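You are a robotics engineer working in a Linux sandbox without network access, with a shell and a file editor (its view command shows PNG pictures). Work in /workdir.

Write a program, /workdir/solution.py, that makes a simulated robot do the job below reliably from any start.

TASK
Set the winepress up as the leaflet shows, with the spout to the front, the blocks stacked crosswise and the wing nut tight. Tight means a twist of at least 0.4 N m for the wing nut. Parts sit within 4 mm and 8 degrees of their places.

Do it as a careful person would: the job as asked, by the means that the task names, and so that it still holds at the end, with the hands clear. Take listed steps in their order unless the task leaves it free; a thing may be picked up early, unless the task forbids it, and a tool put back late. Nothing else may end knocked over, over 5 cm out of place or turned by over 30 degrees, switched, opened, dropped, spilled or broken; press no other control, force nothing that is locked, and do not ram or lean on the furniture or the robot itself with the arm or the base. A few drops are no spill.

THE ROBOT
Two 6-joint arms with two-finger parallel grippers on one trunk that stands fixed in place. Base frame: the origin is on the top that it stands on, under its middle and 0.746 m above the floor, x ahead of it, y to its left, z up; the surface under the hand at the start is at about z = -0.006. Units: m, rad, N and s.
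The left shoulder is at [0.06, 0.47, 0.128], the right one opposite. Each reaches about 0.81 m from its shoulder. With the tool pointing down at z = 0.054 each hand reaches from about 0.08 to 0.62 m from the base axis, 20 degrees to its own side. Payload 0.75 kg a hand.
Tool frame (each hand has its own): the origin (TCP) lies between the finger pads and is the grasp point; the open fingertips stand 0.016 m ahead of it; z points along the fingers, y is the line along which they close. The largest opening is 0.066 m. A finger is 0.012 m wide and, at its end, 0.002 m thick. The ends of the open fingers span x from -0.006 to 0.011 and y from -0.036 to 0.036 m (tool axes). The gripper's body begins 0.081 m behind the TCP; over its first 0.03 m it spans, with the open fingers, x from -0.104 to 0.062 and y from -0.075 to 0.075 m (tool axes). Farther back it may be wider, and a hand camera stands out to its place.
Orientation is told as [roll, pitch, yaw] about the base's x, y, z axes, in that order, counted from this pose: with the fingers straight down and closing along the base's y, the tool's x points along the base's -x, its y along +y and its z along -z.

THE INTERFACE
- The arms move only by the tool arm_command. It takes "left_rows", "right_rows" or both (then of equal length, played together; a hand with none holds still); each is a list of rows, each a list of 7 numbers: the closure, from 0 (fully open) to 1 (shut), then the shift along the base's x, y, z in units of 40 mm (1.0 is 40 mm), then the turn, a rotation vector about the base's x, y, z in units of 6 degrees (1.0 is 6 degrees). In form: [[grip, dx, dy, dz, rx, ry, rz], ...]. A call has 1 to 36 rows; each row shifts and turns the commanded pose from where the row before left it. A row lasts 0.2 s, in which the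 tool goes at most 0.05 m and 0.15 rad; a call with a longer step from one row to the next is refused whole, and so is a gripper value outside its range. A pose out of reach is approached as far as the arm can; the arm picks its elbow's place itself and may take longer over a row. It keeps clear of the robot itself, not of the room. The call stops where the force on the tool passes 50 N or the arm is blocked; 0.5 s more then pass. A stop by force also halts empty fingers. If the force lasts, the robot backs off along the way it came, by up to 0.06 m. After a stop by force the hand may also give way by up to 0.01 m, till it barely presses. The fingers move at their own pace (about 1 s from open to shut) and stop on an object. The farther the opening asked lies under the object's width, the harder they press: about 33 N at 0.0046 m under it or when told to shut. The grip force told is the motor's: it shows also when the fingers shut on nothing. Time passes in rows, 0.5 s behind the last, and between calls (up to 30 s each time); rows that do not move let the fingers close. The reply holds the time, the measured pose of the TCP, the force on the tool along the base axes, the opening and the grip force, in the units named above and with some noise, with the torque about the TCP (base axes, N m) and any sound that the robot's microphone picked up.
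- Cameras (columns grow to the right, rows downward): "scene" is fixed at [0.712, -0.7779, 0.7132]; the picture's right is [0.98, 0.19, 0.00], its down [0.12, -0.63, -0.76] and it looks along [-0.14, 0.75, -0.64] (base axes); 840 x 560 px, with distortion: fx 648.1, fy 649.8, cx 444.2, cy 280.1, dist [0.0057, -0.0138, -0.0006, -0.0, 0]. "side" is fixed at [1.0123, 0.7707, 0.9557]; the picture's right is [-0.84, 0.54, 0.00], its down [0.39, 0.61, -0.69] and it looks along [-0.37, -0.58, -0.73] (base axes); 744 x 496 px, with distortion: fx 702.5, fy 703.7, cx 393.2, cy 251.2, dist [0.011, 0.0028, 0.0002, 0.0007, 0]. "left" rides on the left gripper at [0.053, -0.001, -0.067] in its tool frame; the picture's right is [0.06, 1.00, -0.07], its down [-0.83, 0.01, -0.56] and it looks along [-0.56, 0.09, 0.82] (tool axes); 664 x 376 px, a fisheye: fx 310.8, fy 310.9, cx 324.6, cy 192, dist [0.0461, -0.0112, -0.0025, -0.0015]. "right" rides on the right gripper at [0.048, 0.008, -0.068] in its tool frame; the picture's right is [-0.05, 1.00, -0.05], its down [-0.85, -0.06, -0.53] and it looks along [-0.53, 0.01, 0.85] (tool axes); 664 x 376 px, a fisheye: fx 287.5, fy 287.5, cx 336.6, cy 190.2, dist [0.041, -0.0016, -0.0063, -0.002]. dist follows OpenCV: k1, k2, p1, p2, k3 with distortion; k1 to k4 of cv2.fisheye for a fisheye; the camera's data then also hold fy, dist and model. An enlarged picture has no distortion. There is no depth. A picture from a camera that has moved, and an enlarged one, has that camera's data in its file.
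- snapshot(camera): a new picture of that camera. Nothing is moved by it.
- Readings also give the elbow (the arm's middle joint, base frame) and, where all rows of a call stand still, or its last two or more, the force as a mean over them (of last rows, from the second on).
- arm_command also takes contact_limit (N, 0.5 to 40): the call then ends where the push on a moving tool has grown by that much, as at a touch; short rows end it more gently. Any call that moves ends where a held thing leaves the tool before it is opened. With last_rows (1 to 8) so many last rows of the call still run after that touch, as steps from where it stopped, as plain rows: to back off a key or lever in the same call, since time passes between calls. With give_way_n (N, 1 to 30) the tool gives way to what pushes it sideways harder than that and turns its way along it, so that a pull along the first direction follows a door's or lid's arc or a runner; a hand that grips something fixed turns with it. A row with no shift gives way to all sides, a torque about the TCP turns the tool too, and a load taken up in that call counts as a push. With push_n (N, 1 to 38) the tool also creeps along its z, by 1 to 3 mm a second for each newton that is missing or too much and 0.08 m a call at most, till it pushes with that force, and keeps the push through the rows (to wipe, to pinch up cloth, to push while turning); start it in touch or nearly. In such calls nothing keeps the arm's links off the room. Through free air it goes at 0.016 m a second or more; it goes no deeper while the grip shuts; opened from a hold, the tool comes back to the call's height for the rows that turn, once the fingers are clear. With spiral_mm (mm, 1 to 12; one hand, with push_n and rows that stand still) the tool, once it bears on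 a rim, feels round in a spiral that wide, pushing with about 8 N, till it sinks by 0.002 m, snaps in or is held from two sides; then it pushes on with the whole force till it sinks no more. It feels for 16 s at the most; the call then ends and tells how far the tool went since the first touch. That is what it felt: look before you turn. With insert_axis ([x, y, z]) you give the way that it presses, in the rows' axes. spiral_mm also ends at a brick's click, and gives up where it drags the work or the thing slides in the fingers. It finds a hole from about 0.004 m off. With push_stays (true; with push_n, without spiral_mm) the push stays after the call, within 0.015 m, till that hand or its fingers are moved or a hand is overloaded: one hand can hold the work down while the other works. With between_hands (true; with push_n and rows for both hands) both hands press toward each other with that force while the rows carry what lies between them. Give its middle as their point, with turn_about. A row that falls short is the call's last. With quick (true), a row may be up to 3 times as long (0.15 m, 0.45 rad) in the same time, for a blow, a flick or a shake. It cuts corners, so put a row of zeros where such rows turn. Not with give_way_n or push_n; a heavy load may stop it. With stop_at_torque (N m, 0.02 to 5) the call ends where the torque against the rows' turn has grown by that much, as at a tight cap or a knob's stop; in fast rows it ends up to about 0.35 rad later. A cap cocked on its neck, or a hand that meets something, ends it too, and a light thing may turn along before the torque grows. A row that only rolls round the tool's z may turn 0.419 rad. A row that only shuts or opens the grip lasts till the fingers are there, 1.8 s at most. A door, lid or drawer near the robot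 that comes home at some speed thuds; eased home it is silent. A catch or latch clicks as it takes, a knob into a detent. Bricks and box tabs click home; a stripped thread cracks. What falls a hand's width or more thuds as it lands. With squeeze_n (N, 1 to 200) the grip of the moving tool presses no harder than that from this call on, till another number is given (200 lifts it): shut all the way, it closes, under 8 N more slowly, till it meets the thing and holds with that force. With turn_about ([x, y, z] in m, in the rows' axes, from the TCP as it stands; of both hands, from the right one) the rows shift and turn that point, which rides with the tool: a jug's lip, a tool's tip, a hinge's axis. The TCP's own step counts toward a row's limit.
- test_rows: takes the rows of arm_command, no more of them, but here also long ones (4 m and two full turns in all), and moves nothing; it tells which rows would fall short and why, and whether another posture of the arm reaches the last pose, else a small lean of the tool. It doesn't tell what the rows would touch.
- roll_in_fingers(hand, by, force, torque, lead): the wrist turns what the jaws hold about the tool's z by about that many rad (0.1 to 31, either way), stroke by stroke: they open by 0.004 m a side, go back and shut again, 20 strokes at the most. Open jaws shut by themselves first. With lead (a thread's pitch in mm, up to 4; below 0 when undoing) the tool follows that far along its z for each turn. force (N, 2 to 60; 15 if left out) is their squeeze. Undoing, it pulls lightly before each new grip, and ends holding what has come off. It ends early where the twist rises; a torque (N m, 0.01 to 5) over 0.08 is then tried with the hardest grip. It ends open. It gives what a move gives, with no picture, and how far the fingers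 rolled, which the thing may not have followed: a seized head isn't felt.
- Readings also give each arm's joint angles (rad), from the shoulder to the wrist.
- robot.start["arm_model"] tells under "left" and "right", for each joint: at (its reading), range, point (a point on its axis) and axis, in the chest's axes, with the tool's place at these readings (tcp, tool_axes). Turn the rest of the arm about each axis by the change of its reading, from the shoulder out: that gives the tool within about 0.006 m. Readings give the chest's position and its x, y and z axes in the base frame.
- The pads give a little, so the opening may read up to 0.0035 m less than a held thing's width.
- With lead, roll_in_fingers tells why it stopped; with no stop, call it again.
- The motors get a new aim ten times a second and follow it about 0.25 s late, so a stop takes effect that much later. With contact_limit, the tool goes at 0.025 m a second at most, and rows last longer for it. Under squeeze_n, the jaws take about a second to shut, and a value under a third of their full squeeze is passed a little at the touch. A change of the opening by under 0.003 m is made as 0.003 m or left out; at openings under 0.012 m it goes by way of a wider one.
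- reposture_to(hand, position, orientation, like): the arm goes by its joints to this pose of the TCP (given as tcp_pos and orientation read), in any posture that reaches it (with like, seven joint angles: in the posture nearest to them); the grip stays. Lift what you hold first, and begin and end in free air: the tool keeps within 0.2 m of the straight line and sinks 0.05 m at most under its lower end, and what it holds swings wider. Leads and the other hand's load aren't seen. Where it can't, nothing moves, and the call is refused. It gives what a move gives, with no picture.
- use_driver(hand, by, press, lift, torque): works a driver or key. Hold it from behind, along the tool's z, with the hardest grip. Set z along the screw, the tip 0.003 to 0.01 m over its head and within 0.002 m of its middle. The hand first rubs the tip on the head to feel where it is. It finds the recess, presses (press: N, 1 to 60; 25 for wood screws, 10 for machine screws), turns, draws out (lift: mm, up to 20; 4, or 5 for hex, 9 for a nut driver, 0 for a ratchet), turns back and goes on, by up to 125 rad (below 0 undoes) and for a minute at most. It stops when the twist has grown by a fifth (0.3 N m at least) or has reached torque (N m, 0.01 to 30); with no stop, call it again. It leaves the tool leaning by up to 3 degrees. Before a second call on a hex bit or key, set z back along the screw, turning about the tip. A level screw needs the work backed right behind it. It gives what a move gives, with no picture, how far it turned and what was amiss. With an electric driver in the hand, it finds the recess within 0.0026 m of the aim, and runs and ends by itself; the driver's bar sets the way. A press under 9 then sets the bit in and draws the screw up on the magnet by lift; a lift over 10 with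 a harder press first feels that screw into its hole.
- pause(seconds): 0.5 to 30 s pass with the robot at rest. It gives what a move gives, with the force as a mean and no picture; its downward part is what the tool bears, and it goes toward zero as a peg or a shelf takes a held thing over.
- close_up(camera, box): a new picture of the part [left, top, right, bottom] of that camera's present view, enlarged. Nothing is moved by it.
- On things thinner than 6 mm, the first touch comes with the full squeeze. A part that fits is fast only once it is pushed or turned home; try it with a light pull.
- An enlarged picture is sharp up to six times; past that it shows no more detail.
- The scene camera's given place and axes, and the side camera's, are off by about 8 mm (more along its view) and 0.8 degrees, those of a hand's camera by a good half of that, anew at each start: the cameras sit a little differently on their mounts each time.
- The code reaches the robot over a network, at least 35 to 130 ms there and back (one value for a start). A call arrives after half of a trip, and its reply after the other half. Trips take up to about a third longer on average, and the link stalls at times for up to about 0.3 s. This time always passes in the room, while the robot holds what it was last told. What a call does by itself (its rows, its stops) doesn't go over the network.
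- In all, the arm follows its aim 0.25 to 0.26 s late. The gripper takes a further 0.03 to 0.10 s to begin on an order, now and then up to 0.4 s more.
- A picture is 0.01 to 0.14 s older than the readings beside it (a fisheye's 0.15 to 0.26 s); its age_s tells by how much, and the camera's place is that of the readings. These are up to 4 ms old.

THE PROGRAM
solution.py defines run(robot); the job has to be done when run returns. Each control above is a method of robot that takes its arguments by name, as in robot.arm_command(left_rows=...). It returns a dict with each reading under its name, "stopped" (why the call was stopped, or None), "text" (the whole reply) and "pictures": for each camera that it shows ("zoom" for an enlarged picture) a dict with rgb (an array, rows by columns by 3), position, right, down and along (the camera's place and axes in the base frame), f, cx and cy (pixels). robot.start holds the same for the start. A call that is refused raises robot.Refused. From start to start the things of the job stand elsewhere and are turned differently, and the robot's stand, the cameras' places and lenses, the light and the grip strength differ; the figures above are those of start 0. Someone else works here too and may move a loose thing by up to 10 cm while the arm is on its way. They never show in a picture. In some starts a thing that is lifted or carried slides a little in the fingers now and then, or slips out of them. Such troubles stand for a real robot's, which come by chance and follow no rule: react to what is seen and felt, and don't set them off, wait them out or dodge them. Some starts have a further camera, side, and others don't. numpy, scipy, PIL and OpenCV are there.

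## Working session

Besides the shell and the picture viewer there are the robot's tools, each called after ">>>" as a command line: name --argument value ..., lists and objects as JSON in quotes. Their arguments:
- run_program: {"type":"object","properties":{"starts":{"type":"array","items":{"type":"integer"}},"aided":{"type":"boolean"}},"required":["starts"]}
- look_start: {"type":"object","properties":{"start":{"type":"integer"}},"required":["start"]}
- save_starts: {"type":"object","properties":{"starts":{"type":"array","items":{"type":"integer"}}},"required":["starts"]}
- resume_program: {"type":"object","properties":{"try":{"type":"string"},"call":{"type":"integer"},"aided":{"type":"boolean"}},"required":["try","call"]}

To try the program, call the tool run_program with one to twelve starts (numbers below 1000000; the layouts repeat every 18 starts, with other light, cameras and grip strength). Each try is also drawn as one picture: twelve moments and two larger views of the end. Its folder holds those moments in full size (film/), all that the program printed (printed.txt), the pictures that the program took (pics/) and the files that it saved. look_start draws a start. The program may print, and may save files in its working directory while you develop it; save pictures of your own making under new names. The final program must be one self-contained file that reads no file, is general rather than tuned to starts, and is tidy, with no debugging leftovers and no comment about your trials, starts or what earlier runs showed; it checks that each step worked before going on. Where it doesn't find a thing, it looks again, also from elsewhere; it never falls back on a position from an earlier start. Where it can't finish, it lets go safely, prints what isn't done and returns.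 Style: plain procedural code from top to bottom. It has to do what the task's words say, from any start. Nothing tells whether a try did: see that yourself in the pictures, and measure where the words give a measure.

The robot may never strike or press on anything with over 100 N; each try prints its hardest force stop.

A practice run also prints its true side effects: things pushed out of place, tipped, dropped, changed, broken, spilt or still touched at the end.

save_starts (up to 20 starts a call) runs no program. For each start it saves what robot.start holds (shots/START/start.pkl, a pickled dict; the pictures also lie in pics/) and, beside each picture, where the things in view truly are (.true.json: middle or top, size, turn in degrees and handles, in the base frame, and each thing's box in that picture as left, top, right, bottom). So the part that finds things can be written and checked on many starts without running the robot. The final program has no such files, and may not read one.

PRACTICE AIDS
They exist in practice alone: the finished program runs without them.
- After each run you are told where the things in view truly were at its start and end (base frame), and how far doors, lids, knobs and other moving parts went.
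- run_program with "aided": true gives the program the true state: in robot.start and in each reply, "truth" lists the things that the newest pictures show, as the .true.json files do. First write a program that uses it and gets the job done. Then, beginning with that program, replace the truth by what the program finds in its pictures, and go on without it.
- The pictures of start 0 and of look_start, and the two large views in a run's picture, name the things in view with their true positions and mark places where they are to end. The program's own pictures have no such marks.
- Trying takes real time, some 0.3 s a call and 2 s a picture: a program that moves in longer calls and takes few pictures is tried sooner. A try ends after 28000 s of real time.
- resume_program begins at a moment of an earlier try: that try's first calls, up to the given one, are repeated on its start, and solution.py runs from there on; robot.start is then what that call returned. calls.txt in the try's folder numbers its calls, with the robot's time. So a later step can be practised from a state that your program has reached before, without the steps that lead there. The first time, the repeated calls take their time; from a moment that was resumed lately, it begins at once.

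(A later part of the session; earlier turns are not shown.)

```bash
cd /workdir && export OMP_NUM_THREADS=1 OPENBLAS_NUM_THREADS=1 && cat dev/off.py && cat > tmp/t16.py <<'EOF'
exec(open('/workdir/dev/off.py').read())
print(HAND_LENGTH)
for z in (.205,.225,.25,.27,.295):
  for tilt in (0,5,10):
    o=[]
    for r in np.arange(.33,.53,.02):
        p=frame(SHOULDER['left']*[1,1,0]+[r,0,z])@pointing(0,tilt*DEG)@frame(-PAD); j=joints_for('left',p); o.append('%.2f:%.1f(%.2f,%.2f)'%(r,strain(j,0),j[2],j[4]))
    print(z,tilt,*o)
EOF
python3 tmp/t16.py; sed -n 1,309p src/b_shapes.py
```

```text
import os,sys,json,pickle,glob,time,types
os.system('python3 /workdir/build.py')
exec(compile(open('/workdir/dev/sol.py').read(),'/workdir/dev/sol.py','exec')); exec(compile(open('/workdir/dev/tools.py').read(),'/workdir/dev/tools.py','exec'))
np.set_printoptions(precision=2,suppress=True,linewidth=220)
def start_of(n):
    st=pickle.load(open(f'/workdir/shots/{n}/start.pkl','rb')); T=[]
    for f in glob.glob(f'/workdir/shots/{n}/pics/*.true.json'):
        for t in json.load(open(f))['things']:
            if not any(t['centre']==u['centre'] for u in T): T.append(t)
    begin(types.SimpleNamespace(start=st)); return (st,*true_poses(T))
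def fmt(m): return ' '.join(f"{k.replace(' ','')}:{v:.2f}" for k,v in m.items())
def restore(run,name):
    d=glob.glob(f'/workdir/runs/{run}')[0]; name=f'p{name:04d}' if isinstance(name,int) else name
    st=pickle.load(open(d+'/start.pkl','rb')); begin(types.SimpleNamespace(start=st)); D=pickle.load(open(f'{d}/{name}.pkl','rb')); state.update(D['state']); state['truth']=D['truth']
    if 'view' in D: return prepared(dict(D['view'],rgb=cv2.imread(f'{d}/{name}.png')[...,::-1].copy()),D['view']['camera'])
def drives(run):
    f=open(f'/workdir/runs/{run}/drives.pkl','rb'); L=[]
    while True:
        try: L.append(pickle.load(f))
        except EOFError: return L
def rows(run):
    f=open(f'/workdir/runs/{run}/rows.pkl','rb'); L=[]
    while True:
        try: L.append(pickle.load(f))
        except EOFError: return L
0.19974
def half_moon():
    rim, notch = np.arccos(1.2 / 47.9), np.arccos(1.2 / 7.9)
    outline = np.r_[swept((47.9, 0), np.linspace(-rim, rim, 25)), swept((7.9, 0), np.linspace(notch, -notch, 7))]
    return shape(prism(outline[:, :2], 0.5, 9.9), box(18.3, 31.9, -32.5, 32.5, 9.9, 29.7))


def finger(side):
    """A shut finger in the tool's axes. Only the edges of its tapered end are fitted."""
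    sections = []
    for x0, x1, outer, z in ((-1.5, 8.3, 1.67, 16.15), (-17.7, 17, 21.4, -28), (-21, 21, 25, -36),
                             (-24, 31, 26.5, -41), (-26, 34, 26.5, -50), (-20, 26, 26.5, -58), (-18, 24, 26.5, -72)):
        inner = 0.102 * (16.15 - z)
        sections.append([(x0, side * inner, z), (x1, side * inner, z), (x1, side * outer, z), (x0, side * outer, z)])
    pieces = [loft(low, high) for low, high in zip(sections, sections[1:])]
    return shape(*[(edges[edges[:, 0, 2] > -26], faces) for edges, faces in pieces], size=(3, 3, 3))


LEG = [(50, 15.6), (83.5, 1.3), (96.4, 1.3), (96.4, 3.3), (89.2, 15.8), (56, 31.3)]
WING = [(14, 4.7), (42.3, 12.8), (44.4, 16.8), (44.4, 30.1), (40.5, 33.5), (29.9, 33.5), (14, 20.6)]
SHAPES = {
    "stand": shape(lathe([(0, 25), (59.3, 25), (59.3, 33.3), (5.8, 33.3), (5.8, 210), (3.5, 214.2), (0, 214.2)]),
                   fin(LEG, 17, 90), fin(LEG, 17, 210), fin(LEG, 17, 330)),
    "pan": shape(lathe([(72.4, 4), (72.4, 1.8), (75.1, 1.8), (77.8, 23.9), (75.2, 23.9)], gap=0.122),
                 lathe([(6.8, 1.8), (73.4, 1.8), (73.4, 4), (11.9, 4), (11.9, 24), (9.7, 28.2), (6.8, 28.2)]),
                 box(-11.6, -9.1, -103.5, -76, 1.8, 16), box(9.1, 11.6, -103.5, -76, 1.8, 16), box(-9.1, 9.1, -103.5, -74, 1.8, 4)),
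    "basket": shape(lathe([(13.2, 0), (51.6, 0), (53.2, 74.9), (49.7, 74.9), (49.7, 57), (13.2, 57)]),
                    box(52, 74.7, -6.1, 6.1, 54.8, 73.2), box(-74.7, -52, -6.1, 6.1, 54.8, 73.2)),
    "moon": half_moon(),
    "block": shape(box(-43.6, 43.6, -9.7, 9.7, 0.4, 19.5)),
    "plate": shape(lathe([(6.7, 0), (39.8, 0), (39.8, 4.5), (37.9, 6.9), (14, 6.9), (14, 22.8), (6.7, 22.8)])),
    "nut": shape(lathe([(5.9, 0.5), (14.7, 0.5), (14.7, 22.2), (5.9, 22.2)]), fin(WING, 9.3, 0), fin(WING, 9.3, 180)),
    "board": shape(box(-405, 405, -154, 154, -11.5, 0), size=(1, 2, 3), grain=0.01),
    "leaflet": shape(fin([(-96.5, 3.5), (-95.3, 2.8), (54.3, 263.3), (53.1, 264)], 420.5, 90), size=(3, 3, 3), grain=0.005),
    "finger-": finger(-1),
    "finger+": finger(1),
}
MOONS = ("moon 1", "moon 2")
BLOCKS = ("block 1", "block 2", "block 3", "block 4")
LOOSE_FITS = MOONS + BLOCKS
PARTS = ("pan", "basket", *LOOSE_FITS, "plate", "nut")
THINGS = ("board", "leaflet", "stand", *PARTS)
MASS = {"pan": 0.14, "basket": 0.6, "moon": 0.04, "block": 0.02, "plate": 0.2, "nut": 0.1, "stand": 0.0}
SPINDLE_TOP = 0.2145
BOARD_SIZE = np.array([0.81, 0.308])


def kind(name):
    return name.split()[0]


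# ---------------------------------------------------------------- the arms

SHOULDER = {"left": np.array([0.06, 0.47, 0.128]), "right": np.array([0.06, -0.47, 0.128])}
UPPER_ARM, FOREARM, HAND_LENGTH = np.array([0.05955, 0, 0.3]), 0.3, 0.19974
FINGERS_DOWN = about(Y, np.pi)
JOINT_SIGNS = {"left": np.array([-1, 1, 1, -1, 1, -1]), "right": np.ones(6)}


def links(hand, joints):
    """Poses of the upper arm, the forearm and the tool."""
    q = np.moveaxis(joints, -1, 0)
    upper = frame(SHOULDER[hand]) @ about(Z, q[0]) @ about(Y, q[1])
    fore = upper @ frame(UPPER_ARM) @ about(Y, q[2] - np.pi / 2)
    wrist = fore @ frame(X * FOREARM) @ about(X, q[3]) @ about(Y, q[4]) @ about(X, q[5])
    return upper, fore, wrist @ frame(X * HAND_LENGTH) @ about(Y, np.pi / 2)


def posture(hand, pose):
    """Joint angles for a tool pose, elbow up; not a number where the pose is out of reach."""
    wrist = pose[..., :3, 3] - HAND_LENGTH * pose[..., :3, 2] - SHOULDER[hand]
    reach, upper = norm(wrist), norm(UPPER_ARM)
    reach = np.where((reach > 0.1) & (reach < upper + FOREARM), reach, np.nan)
    rise = np.arcsin(wrist[..., 2] / reach)
    waist = np.arctan2(wrist[..., 1], wrist[..., 0])
    lean = np.arccos((upper ** 2 + reach ** 2 - FOREARM ** 2) / (2 * upper * reach))
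    slope = np.arccos((FOREARM ** 2 + reach ** 2 - upper ** 2) / (2 * FOREARM * reach)) - rise
    shoulder = np.arctan2(UPPER_ARM[2], UPPER_ARM[0]) - rise - lean
    rest = about(Y, -slope) @ about(Z, -waist) @ pose @ about(Y, -np.pi / 2)
    return np.stack([waist, shoulder, np.pi / 2 + slope - shoulder, np.arctan2(rest[..., 1, 0], -rest[..., 2, 0]),
                     np.arccos(np.clip(rest[..., 0, 0], -1, 1)), np.arctan2(rest[..., 0, 1], rest[..., 0, 2])], -1)


def jacobian(hand, joints):
    tool = links(hand, joints)[2]
    return np.stack([difference(moved, tool) for moved in links(hand, joints + 1e-6 * np.eye(6))[2]], 1) / 1e-6


def pointing(azimuth, tilt):
    """The tool's turn with the fingers tilted from straight down toward an azimuth and closing level."""
    return about(Z, azimuth) @ about(Y, -np.asarray(tilt)) @ FINGERS_DOWN


def bearing(hand, place):
    return np.arctan2(place[1] - SHOULDER[hand][1], place[0] - SHOULDER[hand][0])


# ---------------------------------------------------------------- what is believed

ENTRIES = (*THINGS, "scene", "side", "size", *[f"{what} {hand}" for hand in HANDS for what in ("camera", "joints", "base", "sway")])
SWAY = np.array([0.002] * 3 + [0.009] * 3)
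SLID = np.array([1, 1, 0, 0, 0, 15])
state = {}


class Trouble(Exception):
    """A step that did not work out."""


def entry(name):
    return slice(6 * ENTRIES.index(name), 6 * ENTRIES.index(name) + 6)


def reading(hand, what):
    return np.array(state["reply"][f"{hand}_{what}"])


def read_pose(hand):
    return frame(reading(hand, "tcp_pos"), Rotation.from_euler("xyz", reading(hand, "orientation")).as_matrix()) @ FINGERS_DOWN


def read_joints(hand):
    """The joint readings, refined by the pose reading, which has more digits. They are kept with the reply."""
    if hand not in state["reply"]:
        coarse, fine = np.delete(reading(hand, "joint angles"), 2) * JOINT_SIGNS[hand], posture(hand, read_pose(hand))
        state["reply"][hand] = fine if np.abs(fine - coarse).max() < 0.02 else coarse
    return state["reply"][hand]


def camera_pose(picture):
    axes = np.array([picture["right"], picture["down"], picture["along"]]).T
    return frame(picture["position"], Rotation.from_matrix(axes).as_matrix())


def begin(robot):
    count = 6 * len(ENTRIES)
    state.update(robot=robot, reply=robot.start, lenses=robot.start["pictures"], doubt=np.zeros((count, count)),
                 belief={}, holder={}, aim={}, seats={}, matches={}, placed=[], tried=[], closure=dict.fromkeys(HANDS, 0.0), mass=dict(MASS))
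    assume("size", np.array([0.97, 1, 1, 1, 1, 1]), [0.03, 0.03, 0.03, 0, 0, 0])
    for camera, picture in state["lenses"].items():
        if camera in HANDS:
            mount = inverse(read_pose(camera)) @ camera_pose(picture)
            assume(f"camera {camera}", mount, [0.003, 0.003, 0.006] + [0.006] * 3, mount[:3, :3])
            assume(f"joints {camera}", np.zeros(6), [0.015, 0.015, 0.02, 0.04, 0.04, 0.04])
            assume(f"base {camera}", np.zeros(6), [0.006] * 3 + [0.003] * 3)
            assume(f"sway {camera}", np.zeros(6), SWAY)
        else:
            assume(camera, camera_pose(picture), [0.006, 0.006, 0.011] + [0.01] * 3, camera_pose(picture)[:3, :3])


def assume(name, value, spread, axes=np.eye(3)):
    """Starts an entry anew, unrelated to all others."""
    root = np.kron(np.eye(2), axes) * spread
    state["belief"][name] = value
    state["doubt"][entry(name)] = state["doubt"][:, entry(name)] = 0
    state["doubt"][entry(name), entry(name)] = root @ root.T


def saved():
    """What it takes to come back to the present belief."""
    return {"belief": dict(state["belief"]), "doubt": state["doubt"].copy(), "reply": state["reply"]}


def scale():
    return state["belief"]["size"][0]


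def factors(name):
    return state["belief"]["size"][SHAPES[kind(name)]["size"]]


def known(names=THINGS):
    return [name for name in names if name in state["belief"]]


def stack():
    """The stand and the parts that have been set on it."""
    return ["stand", *state["seats"]]


def held(hand):
    return next((name for name, holder in state["holder"].items() if holder == hand), None)


def tool(hand, joints=None):
    """Where the tool truly is, now or at the given joint readings."""
    belief = state["belief"]
    joints = read_joints(hand) if joints is None else joints
    return nudged(links(hand, joints + belief[f"joints {hand}"])[2], belief[f"base {hand}"] + belief[f"sway {hand}"])


def joints_for(hand, pose):
    """The joint readings at which the tool truly has this pose."""
    belief = state["belief"]
    return posture(hand, nudged(pose, -belief[f"base {hand}"] - belief[f"sway {hand}"])) - belief[f"joints {hand}"]


def carrier(name):
    last_word = name.split()[-1]
    return last_word if last_word in HANDS else state["holder"].get(name)


def place(name):
    """The pose of a thing, a finger or a camera in the base frame."""
    hand = carrier(name)
    if name.startswith("finger"):
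        return tool(hand) @ frame(Y * reading(hand, "finger_gap") / (2 if "+" in name else -2))
    return tool(hand) @ state["belief"][name] if hand else state["belief"][name]


def twist(pivot, axes=np.eye(3)):
    """Maps a shift and a turn about a pivot to the same motion told about the base's origin."""
    return np.block([[axes, np.cross(np.eye(3), pivot) @ axes], [np.zeros((3, 3)), axes]])


def influence(name):
    """How each of the filter's numbers moves a thing, a finger or a camera."""
    hand, result = carrier(name), np.zeros((6, len(state["doubt"])))
    parent = tool(hand) if hand else np.eye(4)
    if hand:
        result[:, entry(f"base {hand}")] = result[:, entry(f"sway {hand}")] = twist(parent[:3, 3])
        result[:, entry(f"joints {hand}")] = twist(parent[:3, 3]) @ jacobian(hand, read_joints(hand))
    if name in ENTRIES:
        result[:, entry(name)] = twist(place(name)[:3, 3], parent[:3, :3])
    return result


def corrected(belief, change):
    return {name: nudged(value, change[entry(name)]) if value.ndim == 2 else value + change[entry(name)]
            for name, value in belief.items()}


def loosen(names, spread, pivot=None):
    """Allows that these things have moved together by about so much."""
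    motion = twist(place(names[0])[:3, 3] if pivot is None else pivot) * spread
    root = np.zeros((len(state["doubt"]), 6))
    for name in names:
        root[entry(name)] = np.linalg.solve(influence(name)[:, entry(name)], motion)
    state["doubt"] = state["doubt"] + root @ root.T


def hand_over(name, hand):
    """From now on the thing moves with this hand, or with none."""
    pose, before = place(name), influence(name)
    state["holder"][name] = hand
    state["belief"][name] = inverse(tool(hand)) @ pose if hand else pose
    after, change = influence(name), np.eye(len(state["doubt"]))
    change[entry(name)] += np.linalg.solve(after[:, entry(name)], before - after)
    state["doubt"] = change @ state["doubt"] @ change.T


def rest_on(name, support, height, centred=1.0):
    """Tells the filter that a thing lies level so high above another's origin, and how near to its axis."""
    pose = place(name)
    rows = (inverse(twist(pose[:3, 3])) @ (influence(name) - influence(support)))[:5]
    rows[2, entry("size").start] = -height
    noise = np.diag([centred, centred, 0.0005, 0.004, 0.004]) ** 2
    gain = state["doubt"] @ rows.T @ np.linalg.inv(rows @ state["doubt"] @ rows.T + noise)
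    miss = difference(place(support) @ frame(Z * height * scale()), pose)[:5]
    miss[2] += miss[:2] @ place(support)[:2, 2]
    state["belief"] = corrected(state["belief"], gain @ miss)
    state["doubt"] = state["doubt"] - gain @ rows @ state["doubt"]


def note(reply):
    """Takes new readings. The part of an arm's error that goes with its posture fades as it moves."""
    before = {hand: read_joints(hand) for hand in HANDS}
    state["reply"] = reply
    for hand in HANDS:
        kept, sway = np.exp(-norm(read_joints(hand) - before[hand]) / 1.5), entry(f"sway {hand}")
        state["belief"][f"sway {hand}"] = state["belief"][f"sway {hand}"] * kept
        state["doubt"][sway] *= kept
        state["doubt"][:, sway] *= kept
        state["doubt"][sway, sway] += np.diag(SWAY ** 2) * (1 - kept ** 2)


# ---------------------------------------------------------------- the room that the arms take up

def beads(*strings):
    """Rows of x, y, z and radius for strings of balls, each given in mm as (start, end, radius, count)."""
    return np.concatenate([np.linspace((*a, radius), (*b, radius), count) for a, b, radius, count in strings]) / 1000


UPPER_BEADS = beads(((0, 0, 0), (0, 0, 40), 62, 2), ((0, 0, 90), (0, 0, 240), 32, 7), ((5, 0, 285), (60, 0, 300), 55, 3))
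FORE_BEADS = beads(((40, 0, 0), (60, 0, 0), 50, 2), ((100, 0, 0), (300, 0, 0), 33, 9))
HAND_BEADS = beads(((0, 0, -180), (0, 0, -150), 33, 2), ((-10, 0, -125), (-10, 0, -105), 28, 2), ((3, -62, -85), (3, 62, -85), 22, 9),
                   ((-52, 0, -121), (-60, 0, -121), 14, 2), ((-76, -10, -120), (-76, 10, -120), 16, 2),
                   ((-95, -10, -108), (-95, 10, -108), 16, 2))
FINGER_BEADS = beads(((-10, 14, -32), (10, 14, -32), 10, 3), ((-15, 16, -48), (22, 16, -48), 12, 4), ((-7, 16, -64), (14, 16, -64), 12, 2))


def body(hand, joints, opening):
    """Centres and radii of balls that fill an arm, all but its fingertips, for one posture or for many."""
    upper, fore, _ = links(hand, joints + state["belief"][f"joints {hand}"])
    one_finger = FINGER_BEADS + [0, opening / 2, 0, 0]
    camera = [*apply(state["belief"][f"camera {hand}"], Z * -0.011), 0.0105]
    at_tool = np.vstack([HAND_BEADS, one_finger, one_finger * [1, -1, 1, 1], camera])
    groups = ((upper, UPPER_BEADS), (fore, FORE_BEADS), (tool(hand, joints), at_tool))
    return (np.concatenate([apply(pose, balls[:, :3]) for pose, balls in groups], -2),
            np.concatenate([balls[:, 3] for _, balls in groups]))


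def fingers(hand):
    return [f"finger- {hand}", f"finger+ {hand}"]


def other(hand):
    return "left" if hand == "right" else "right"

Traceback (most recent call last):
  File "/workdir/tmp/t16.py", line 7, in <module>
    p=frame(SHOULDER['left']*[1,1,0]+[r,0,z])@pointing(0,tilt*DEG)@frame(-PAD); j=joints_for('left',p); o.append('%.2f:%.1f(%.2f,%.2f)'%(r,strain(j,0),j[2],j[4]))
                                                                                  ~~~~~~~~~~^^^^^^^^^^
  File "/workdir/dev/sol.py", line 343, in joints_for
    belief = state["belief"]
             ~~~~~^^^^^^^^^^
KeyError: 'belief'
```

```bash
cd /workdir && export OMP_NUM_THREADS=1 OPENBLAS_NUM_THREADS=1 && sed -i "s/j=joints_for(/j=posture(/" tmp/t16.py && python3 tmp/t16.py; cat src/g_search.py
```

```text
0.19974
0.205 0 0.33:0.0(1.72,1.51) 0.35:0.0(1.64,1.52) 0.37:0.0(1.56,1.53) 0.39:0.0(1.48,1.55) 0.41:0.0(1.38,1.58) 0.43:0.0(1.28,1.61) 0.45:0.0(1.17,1.64) 0.47:0.0(1.04,1.69) 0.49:0.8(0.89,1.75) 0.51:inf(0.69,1.83)
0.205 5 0.33:0.0(1.78,1.42) 0.35:0.0(1.71,1.42) 0.37:0.0(1.64,1.43) 0.39:0.0(1.56,1.45) 0.41:0.0(1.47,1.46) 0.43:0.0(1.38,1.49) 0.45:0.0(1.27,1.52) 0.47:0.0(1.16,1.56) 0.49:0.0(1.03,1.60) 0.51:1.0(0.88,1.66)
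0.205 10 0.33:0.0(1.85,1.32) 0.35:0.0(1.78,1.32) 0.37:0.0(1.71,1.33) 0.39:0.0(1.64,1.34) 0.41:0.0(1.56,1.35) 0.43:0.0(1.47,1.37) 0.45:0.0(1.37,1.40) 0.47:0.0(1.27,1.43) 0.49:0.0(1.16,1.47) 0.51:0.0(1.03,1.51)
0.225 0 0.33:0.0(1.65,1.58) 0.35:0.0(1.58,1.59) 0.37:0.0(1.50,1.60) 0.39:0.0(1.41,1.62) 0.41:0.0(1.31,1.64) 0.43:0.0(1.21,1.67) 0.45:0.0(1.09,1.71) 0.47:0.3(0.95,1.76) 0.49:inf(0.78,1.83) 0.51:inf(0.53,1.94)
0.225 5 0.33:0.0(1.72,1.48) 0.35:0.0(1.65,1.49) 0.37:0.0(1.57,1.50) 0.39:0.0(1.49,1.51) 0.41:0.0(1.40,1.53) 0.43:0.0(1.31,1.56) 0.45:0.0(1.20,1.59) 0.47:0.0(1.08,1.63) 0.49:0.4(0.94,1.68) 0.51:inf(0.77,1.75)
0.225 10 0.33:0.0(1.79,1.39) 0.35:0.0(1.72,1.39) 0.37:0.0(1.65,1.39) 0.39:0.0(1.57,1.40) 0.41:0.0(1.49,1.42) 0.43:0.0(1.40,1.44) 0.45:0.0(1.30,1.47) 0.47:0.0(1.20,1.50) 0.49:0.0(1.08,1.54) 0.51:0.4(0.94,1.59)
0.25 0 0.33:0.0(1.57,1.66) 0.35:0.0(1.49,1.67) 0.37:0.0(1.40,1.69) 0.39:0.0(1.31,1.71) 0.41:0.0(1.21,1.73) 0.43:0.0(1.10,1.77) 0.45:0.3(0.97,1.81) 0.47:2.1(0.81,1.87) 0.49:inf(0.60,1.96) 0.51:inf(nan,nan)
0.25 5 0.33:0.0(1.63,1.57) 0.35:0.0(1.56,1.57) 0.37:0.0(1.48,1.58) 0.39:0.0(1.40,1.60) 0.41:0.0(1.31,1.62) 0.43:0.0(1.21,1.65) 0.45:0.0(1.09,1.68) 0.47:0.3(0.96,1.72) 0.49:2.1(0.80,1.79) 0.51:inf(0.58,1.88)
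0.25 10 0.33:0.0(1.70,1.47) 0.35:0.0(1.63,1.47) 0.37:0.0(1.56,1.48) 0.39:0.0(1.48,1.49) 0.41:0.0(1.40,1.50) 0.43:0.0(1.31,1.53) 0.45:0.0(1.21,1.55) 0.47:0.0(1.09,1.59) 0.49:0.3(0.96,1.63) 0.51:inf(0.80,1.70)
0.27 0 0.33:0.0(1.49,1.73) 0.35:0.0(1.41,1.74) 0.37:0.0(1.32,1.76) 0.39:0.1(1.23,1.78) 0.41:0.1(1.12,1.81) 0.43:0.3(1.00,1.84) 0.45:1.7(0.86,1.90) 0.47:inf(0.67,1.97) 0.49:inf(0.30,2.14) 0.51:inf(nan,nan)
0.27 5 0.33:0.0(1.56,1.63) 0.35:0.0(1.48,1.64) 0.37:0.0(1.40,1.65) 0.39:0.0(1.32,1.67) 0.41:0.0(1.22,1.69) 0.43:0.0(1.12,1.72) 0.45:0.1(0.99,1.76) 0.47:1.4(0.85,1.81) 0.49:inf(0.65,1.89) 0.51:inf(nan,nan)
0.27 10 0.33:0.0(1.63,1.54) 0.35:0.0(1.56,1.54) 0.37:0.0(1.49,1.55) 0.39:0.0(1.41,1.56) 0.41:0.0(1.32,1.57) 0.43:0.0(1.22,1.60) 0.45:0.0(1.12,1.63) 0.47:0.1(0.99,1.67) 0.49:1.3(0.84,1.72) 0.51:inf(0.65,1.80)
0.295 0 0.33:0.1(1.38,1.82) 0.35:0.2(1.30,1.83) 0.37:0.3(1.21,1.85) 0.39:0.4(1.11,1.87) 0.41:0.7(0.99,1.91) 0.43:2.1(0.85,1.95) 0.45:inf(0.68,2.02) 0.47:inf(0.35,2.16) 0.49:inf(nan,nan) 0.51:inf(nan,nan)
0.295 5 0.33:0.0(1.45,1.72) 0.35:0.0(1.38,1.73) 0.37:0.0(1.30,1.74) 0.39:0.0(1.21,1.76) 0.41:0.1(1.10,1.79) 0.43:0.3(0.98,1.82) 0.45:1.7(0.84,1.87) 0.47:inf(0.66,1.94) 0.49:inf(0.29,2.10) 0.51:inf(nan,nan)
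0.295 10 0.33:0.0(1.53,1.62) 0.35:0.0(1.46,1.63) 0.37:0.0(1.38,1.63) 0.39:0.0(1.30,1.65) 0.41:0.0(1.21,1.67) 0.43:0.0(1.10,1.69) 0.45:0.1(0.98,1.73) 0.47:1.4(0.84,1.78) 0.49:inf(0.66,1.85) 0.51:inf(0.28,2.02)
# ---------------------------------------------------------------- finding things

SEARCHED = np.array([[0.15, -0.7], [0.8, 0.7]])
# For each kind: the turn after which it looks alike, the step of the turns to try, and a match that leaves no doubt.
SEARCHES = {"stand": (120, 12, 0.65), "basket": (180, 12, 0.6), "pan": (360, 12, 0.48), "plate": (1, 1, 0.6),
            "block": (180, 6, 0.7), "nut": (180, 10, 0.58), "moon": (360, 10, 0.62)}
CELL = 0.0025
SURE_MATCH = 0.42


def seen_from_above(view, height):
    """A picture's edge directions as they would lie on a level plane at this height, over the searched area."""
    y, x = np.meshgrid(*[np.arange(*SEARCHED[:, axis], CELL) for axis in (1, 0)], indexing="ij")
    points = apply(inverse(place(eye(view["camera"]))), np.dstack([x, y, np.full(x.shape, height)]))
    pixels = project(view, points)
    inside = (in_picture(view, pixels) & (points[..., 2] > 0.02)).astype(np.uint8)
    smooth = cv2.GaussianBlur(view["rgb"], (0, 0), 0.3 * CELL * view["f"] / np.median(norm(points[::9, ::9])))
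    directions = prepared({"rgb": sample(smooth, pixels)}, None)["directions"] * cv2.erode(inside, np.ones((5, 5)))[..., None]
    return cv2.GaussianBlur(directions, (0, 0), 0.7) - 0.7 * cv2.GaussianBlur(directions, (0, 0), 5)


def candidates(view, name):
    """The upright poses at which the top edges of a thing agree best with a picture, with their scores."""
    note(view["reply"])
    model, ground = SHAPES[kind(name)], place("stand")[2, 3] if known(["stand"]) else 0.006
    on_top = model["sharp"] & (np.abs(model["along"][:, 2]) < 0.7) & (np.maximum(model["face_a"][:, 2], model["face_b"][:, 2]) > 0.7)
    points, along = model["points"][on_top] * factors(name), model["along"][on_top]
    layers, reach = np.round(points[:, 2] / 0.008), int(norm(points[:, :2]).max() / CELL) + 2
    fields = {layer: cv2.split(seen_from_above(view, ground + points[layers == layer, 2].mean())) for layer in np.unique(layers)}
    turns, scores = about(Z, np.arange(0, *SEARCHES[kind(name)][:2]) * DEG), []
    for turned in turns:
        cells = np.round(apply(turned, points)[:, 1::-1] / CELL).astype(int) + reach
        wanted, score = doubled(unit(np.cross(apply(turned, along), Z))) / len(points), 0
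        for layer, channels in fields.items():
            template = np.zeros((2 * reach + 1, 2 * reach + 1, 2), np.float32)
            np.add.at(template, tuple(cells[layers == layer].T), wanted[layers == layer])
            score += sum(cv2.filter2D(field, -1, part, borderType=cv2.BORDER_CONSTANT) for field, part in zip(channels, cv2.split(template)))
        scores.append(score)
    best = np.max(scores, 0)
    peaks = np.nonzero((best == cv2.dilate(best, np.ones((5, 5)))) & (best > 0.08))
    poses = frame(np.c_[SEARCHED[0] + CELL * np.c_[peaks[::-1]], np.full(len(peaks[0]), ground)]) @ turns[np.argmax(scores, 0)[peaks]]
    probes = apply(inverse(place(eye(view["camera"]))) @ poses, skin(name)[:12])
    possible = (hidden(probes.reshape(-1, 3), screens(view["camera"])).reshape(-1, 12).mean(1) < 0.45) & ~overlaps(name, poses)
    return [(score, pose, view) for score, pose in zip(best[peaks][possible], poses[possible])]


def overlaps(name, poses, things=THINGS[2:]):
    """For each pose, whether a thing would cover the same ground there as another one of these."""
    taken = np.vstack([-X] + [apply(place(thing), skin(thing)) for thing in known(things) if thing != name and not carrier(thing)])
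    return np.isfinite(cKDTree(taken[:, :2]).query(apply(poses, skin(name)[:100])[..., :2], distance_upper_bound=0.0015)[0]).mean(-1) > 0.15


def enter(name, pose):
    """Starts a thing's entry at a pose that was found in pictures which have been fitted to the stand."""
    assume(name, pose, np.array([0.009, 0.009, 0, 0, 0, 0.05]) * (name == "stand"))
    tied = np.eye(len(state["doubt"]))
    tied[entry(name)] = np.linalg.solve(influence(name)[:, entry(name)], influence("stand"))
    state["doubt"] = tied @ state["doubt"] @ tied.T


def suppose(name, pose, views):
    """Starts a thing at a pose and fits it to these pictures in their order. Gives how well it matches on average."""
    enter(name, pose)
    swing = 0.007 / norm(skin(name)[:, :2]).max()
    tilt, matches = swing if name in PARTS else 0.002, []
    loosen([name], np.array([0.008, 0.008, 0.006, tilt, tilt, swing]), middle_of(name))
    for view in views:
        note(view["reply"])
        matches += fit(view, [name]).values()
        if np.mean(matches or [0]) < GOOD_MATCH:
            return 0.0
    return np.mean(matches)


def trial(name, pose, views):
    """How well a thing would match if it started at this pose, and where it would come to lie. Nothing is learned."""
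    before = saved()
    result = suppose(name, pose, views), place(name)
    state.update(before)
    return result


def best_turned(name, pose, views):
    """Of all turns of a round thing about its axis, the one at which its legs, handles or spout agree best."""
    period, stride, _ = SEARCHES[name]
    poses, totals = pose @ about(Z, wrapped(np.arange(0, period, stride / 2), period) * DEG), np.zeros(1)
    for view in views:
        note(view["reply"])
        scores = np.array([agreement(view, name, turned, 0.002) for turned in poses])
        totals = totals + scores * np.median(scores)
    return poses[totals.argmax()]


def discover(what, views, sure):
    """Finds those missing things of a kind that match at least this well in these pictures."""
    if what != "stand" and not known(["stand"]):
        return
    missing, tried = [name for name in THINGS if kind(name) == what and not known([name])], []
    ranked = sorted((found for view in views for name in missing[:1] for found in candidates(view, name)), key=lambda found: -found[0])
    for score, pose, view in ranked[:8 + 6 * len(missing)]:
        if not any(match > SEARCHES[what][2] and norm(difference(pose, fitted)[:2]) < 0.008 for match, fitted, _ in tried):
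            in_order = sorted(views, key=lambda further: further is not view)
            match, fitted = trial(missing[0], pose, in_order)
            if match:
                match, fitted = trial(missing[0], best_turned(what, fitted, views) if what in ("stand", "basket", "pan") else fitted, in_order)
            tried.append((match, fitted, in_order))
    for match, fitted, in_order in sorted(tried, key=lambda found: -found[0]):
        if missing and match > sure and not overlaps(what, fitted):
            name = missing.pop(0)
            state["matches"][name] = suppose(name, fitted, in_order)


def find_board(views):
    """Looks for two pairs of parallel edges around the stand, in the sum of all pictures as seen from above."""
    centre, total, best = place("stand")[:3, 3], 0, (-np.inf,)
    for view in views:
        note(view["reply"])
        total = total + seen_from_above(view, centre[2])
    along, across = np.arange(-0.6, 0.6, CELL), np.arange(-0.3, 0.3, CELL)

    def edge_pair(offsets, strength, size):
        fits = (offsets[:, None] < -0.05) & (offsets > 0.05) & (np.abs((offsets - offsets[:, None]) / size - 1) < 0.05)
        low, high = np.unravel_index(np.where(fits, strength[:, None] + strength, -np.inf).argmax(), fits.shape)
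        return strength[low] + strength[high], offsets[low], offsets[high]

    for angle in np.arange(0, np.pi, 0.5 * DEG):
        pose = frame(centre) @ about(Z, angle)
        points = apply(pose, np.dstack([*np.meshgrid(along, across), np.zeros((len(across), len(along)))]))
        crosswise = sample(total, (points[..., :2] - SEARCHED[0]) / CELL) @ doubled(pose[:2, 0])
        sides, near, far = edge_pair(across, -crosswise[:, np.abs(along) < 0.38].mean(1), BOARD_SIZE[1])
        ends, first, last = edge_pair(along, crosswise[(across > near) & (across < far)].mean(0), BOARD_SIZE[0])
        if sides + ends > best[0]:
            best = sides + ends, pose @ frame([(first + last) / 2, (near + far) / 2, 0]), [last - first, far - near] / BOARD_SIZE
    if best[0] > 1.2:
        enter("board", best[1])
        state["belief"]["size"] = np.r_[scale(), best[2], 1, 1, 1]


def find_leaflet(views):
    """Tries the outline of the leaflet's front at all places between the robot and the stand."""
    model, (x, _, z) = SHAPES["leaflet"], place("stand")[:3, 3]
    front = np.flatnonzero(np.minimum(model["face_a"][:, 1], model["face_b"][:, 1]) < -0.8)[::15]
    spots = frame([(a, b, z - 0.0115) for a in np.arange(0.05, x - 0.15, 0.008) for b in np.arange(-0.35, 0.35, 0.008)])
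    poses = spots @ about(Z, np.arange(60, 121, 2) * DEG)[:, None]
    scores = np.zeros(poses.shape[:2])
    for view in views:
        note(view["reply"])
        field = cv2.GaussianBlur(view["directions"], (0, 0), 2.5) - cv2.GaussianBlur(view["directions"], (0, 0), 9)
        for score, seen in zip(scores, inverse(place(eye(view["camera"]))) @ poses):
            pixels, normals = edge_pixels(view, apply(seen, model["points"][front]), model["along"][front] @ seen[0, :3, :3].T)
            score += ((sample(field, pixels) * doubled(normals)).sum(2) * in_picture(view, pixels)).sum(1)
    ranked, tried = poses.reshape(-1, 4, 4)[np.argsort(-scores.ravel())], []
    for _ in range(12):
        tried.append(trial("leaflet", ranked[0], views))
        ranked = ranked[norm(apply(ranked, skin("leaflet")[:5]) - apply(ranked[0], skin("leaflet")[:5])).max(1) > 0.025]
    match, fitted = max(tried, key=lambda found: found[0])
    if match > SURE_MATCH:
        enter("leaflet", fitted)


def paleness(view):
    """For each gap between the stand's legs, how much paler the rim is in its middle than beside it; nan if that doesn't show."""
    back, offsets, result = inverse(place(eye(view["camera"]))) @ place("stand"), np.arange(-44, 44, 0.5), []
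    for middle in (270, 30, 150):
        angles = (middle + offsets) * DEG
        rim = apply(back, swept(np.array([0.0595, 0.029]) * scale(), angles))
        square_on = (-unit(rim) * (swept((1, 0), angles) @ back[:3, :3].T)).sum(1)
        shows = (square_on > 0.25) & in_picture(view, project(view, rim)) & ~hidden(rim, screens(view["camera"]))
        red, green, _ = sample(view["rgb"].astype(np.float32), project(view, rim[None]))[0].T
        within, beside = [(green / (red + 1))[shows & part] for part in (np.abs(offsets) < 12, np.abs(offsets) > 24)]
        result.append(np.median(within) / np.median(beside) if len(within) > 28 and len(beside) > 15 else np.nan)
    return result
```

```bash
cd /workdir && export OMP_NUM_THREADS=1 OPENBLAS_NUM_THREADS=1 && cat >> dev/e8.py <<'EOF'
_bo=backed_off
def backed_off(p): return raised(p,.035) if p.ndim==2 and p[2,2]<-.99 and p[2,3]>.15 else _bo(p)
EOF
sed -i 's/shift=np.array(\[-.03,.22,0\])/shift=np.array([-.03,.27,0])/' dev/e8.py; python3 dev/resume.py 024_start30 step_tighten dev/e8.py
```

```text
resume at call 787
```

>>> resume_program --try "024_start30" --call 787 --aided true

```text
start 30: the program ran to its end; ended at 1420 s after 28 calls; force stops 0; side effects: none; picture: runs/027_start30/film.png
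truly, at the start (base frame, m): winepress stand middle [0.554, -0.023, 0.11], turned -107.0 degrees; juice pan middle [0.403, -0.363, 0.02], turned 12.0 degrees; pulp basket middle [0.451, 0.172, 0.043], turned -88.0 degrees; half moon board middle [0.631, -0.229, 0.021], turned 155.0 degrees; half moon board middle [0.58, -0.422, 0.017], turned -29.0 degrees; press block middle [0.615, 0.153, 0.017], turned 11.0 degrees; press block middle [0.565, 0.229, 0.017], turned 5.0 degrees; press block middle [0.576, 0.267, 0.017], turned 4.0 degrees; press block middle [0.571, 0.322, 0.017], turned 147.0 degrees; pressure plate middle [0.445, 0.368, 0.018], turned 158.0 degrees; wing nut middle [0.641, -0.127, 0.023], turned 120.0 degrees; yellow t-shirt middle [0.382, 0.719, 0.027], its own corners (two of the hem, then the upper outer ends) [[0.46, 0.73, -0.003], [0.389, 0.716, -0.003], [0.325, 0.813, -0.004], [0.442, 0.646, -0.004]], the middle of its top edge [0.297, 0.735, 0.0], 21% lying open; winepress leaflet middle [0.2, -0.045, 0.128], turned 89.0 degrees; winepress work board middle [0.526, -0.003, 0.001], turned 94.0 degrees
truly, at the end (base frame, m): winepress stand middle [0.461, 0.222, 0.11], turned -114.0 degrees; juice pan middle [0.432, 0.235, 0.053], turned -111.0 degrees; pulp basket middle [0.444, 0.23, 0.079], turned 71.0 degrees; half moon board middle [0.435, 0.207, 0.112], turned -114.0 degrees; half moon board middle [0.455, 0.251, 0.112], turned 66.0 degrees; press block middle [0.425, 0.239, 0.136], turned -114.0 degrees; press block middle [0.463, 0.221, 0.136], turned -113.0 degrees; press block middle [0.438, 0.21, 0.155], turned -24.0 degrees; press block middle [0.453, 0.248, 0.155], turned 157.0 degrees; pressure plate middle [0.444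, 0.228, 0.175], turned 59.0 degrees; wing nut middle [0.444, 0.229, 0.202], turned -152.0 degrees; winepress leaflet middle [0.2, -0.045, 0.128], turned 89.0 degrees; yellow t-shirt middle [0.382, 0.719, 0.027], its own corners (two of the hem, then the upper outer ends) [[0.46, 0.73, -0.003], [0.389, 0.716, -0.003], [0.325, 0.813, -0.004], [0.442, 0.646, -0.004]], the middle of its top edge [0.297, 0.735, 0.0], 21% lying open; winepress work board middle [0.526, -0.002, 0.001], turned 94.0 degrees
FAILED Trouble("out of the right arm's reach")
```

```bash
cd /workdir && export OMP_NUM_THREADS=1 OPENBLAS_NUM_THREADS=1 && sed -i "s/ stand_by(other(h),\[tool(h)\]); sees('stand',other(h),'scene')//" dev/e8.py && grep -n "loosen(stack" dev/e8.py && python3 dev/resume.py 024_start30 step_tighten dev/e8.py
```

```text
14:    loosen(stack(),[.004,.004,.001,.005,.005,.03]); sees('stand',h,other(h),'scene');
resume at call 787
```

>>> resume_program --try "024_start30" --call 787 --aided true

```text
start 30: the program ran to its end; ended at 1770 s after 367 calls; force stops 0; side effects: none; picture: runs/028_start30/film.png
truly, at the start (base frame, m): winepress stand middle [0.554, -0.023, 0.11], turned -107.0 degrees; juice pan middle [0.403, -0.363, 0.02], turned 12.0 degrees; pulp basket middle [0.451, 0.172, 0.043], turned -88.0 degrees; half moon board middle [0.631, -0.229, 0.021], turned 155.0 degrees; half moon board middle [0.58, -0.422, 0.017], turned -29.0 degrees; press block middle [0.615, 0.153, 0.017], turned 11.0 degrees; press block middle [0.565, 0.229, 0.017], turned 5.0 degrees; press block middle [0.576, 0.267, 0.017], turned 4.0 degrees; press block middle [0.571, 0.322, 0.017], turned 147.0 degrees; pressure plate middle [0.445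, 0.368, 0.018], turned 158.0 degrees; wing nut middle [0.641, -0.127, 0.023], turned 120.0 degrees; yellow t-shirt middle [0.382, 0.719, 0.027], its own corners (two of the hem, then the upper outer ends) [[0.46, 0.73, -0.003], [0.389, 0.716, -0.003], [0.325, 0.813, -0.004], [0.442, 0.646, -0.004]], the middle of its top edge [0.297, 0.735, 0.0], 21% lying open; winepress leaflet middle [0.2, -0.045, 0.128], turned 89.0 degrees; winepress work board middle [0.526, -0.003, 0.001], turned 94.0 degrees
truly, at the end (base frame, m): winepress stand middle [0.447, 0.24, 0.11], turned -152.0 degrees; juice pan middle [0.432, 0.268, 0.053], turned -150.0 degrees; pulp basket middle [0.439, 0.257, 0.079], turned 32.0 degrees; half moon board middle [0.418, 0.245, 0.112], turned -152.0 degrees; half moon board middle [0.46, 0.266, 0.112], turned 28.0 degrees; press block middle [0.432, 0.275, 0.136], turned -156.0 degrees; press block middle [0.448, 0.238, 0.136], turned -154.0 degrees; press block middle [0.423, 0.246, 0.155], turned -67.0 degrees; press block middle [0.459, 0.263, 0.155], turned 113.0 degrees; pressure plate middle [0.439, 0.255, 0.175], turned 16.0 degrees; wing nut middle [0.438, 0.256, 0.202], turned 109.0 degrees; winepress leaflet middle [0.2, -0.045, 0.128], turned 89.0 degrees; winepress work board middle [0.525, -0.002, 0.001], turned 94.0 degrees
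```

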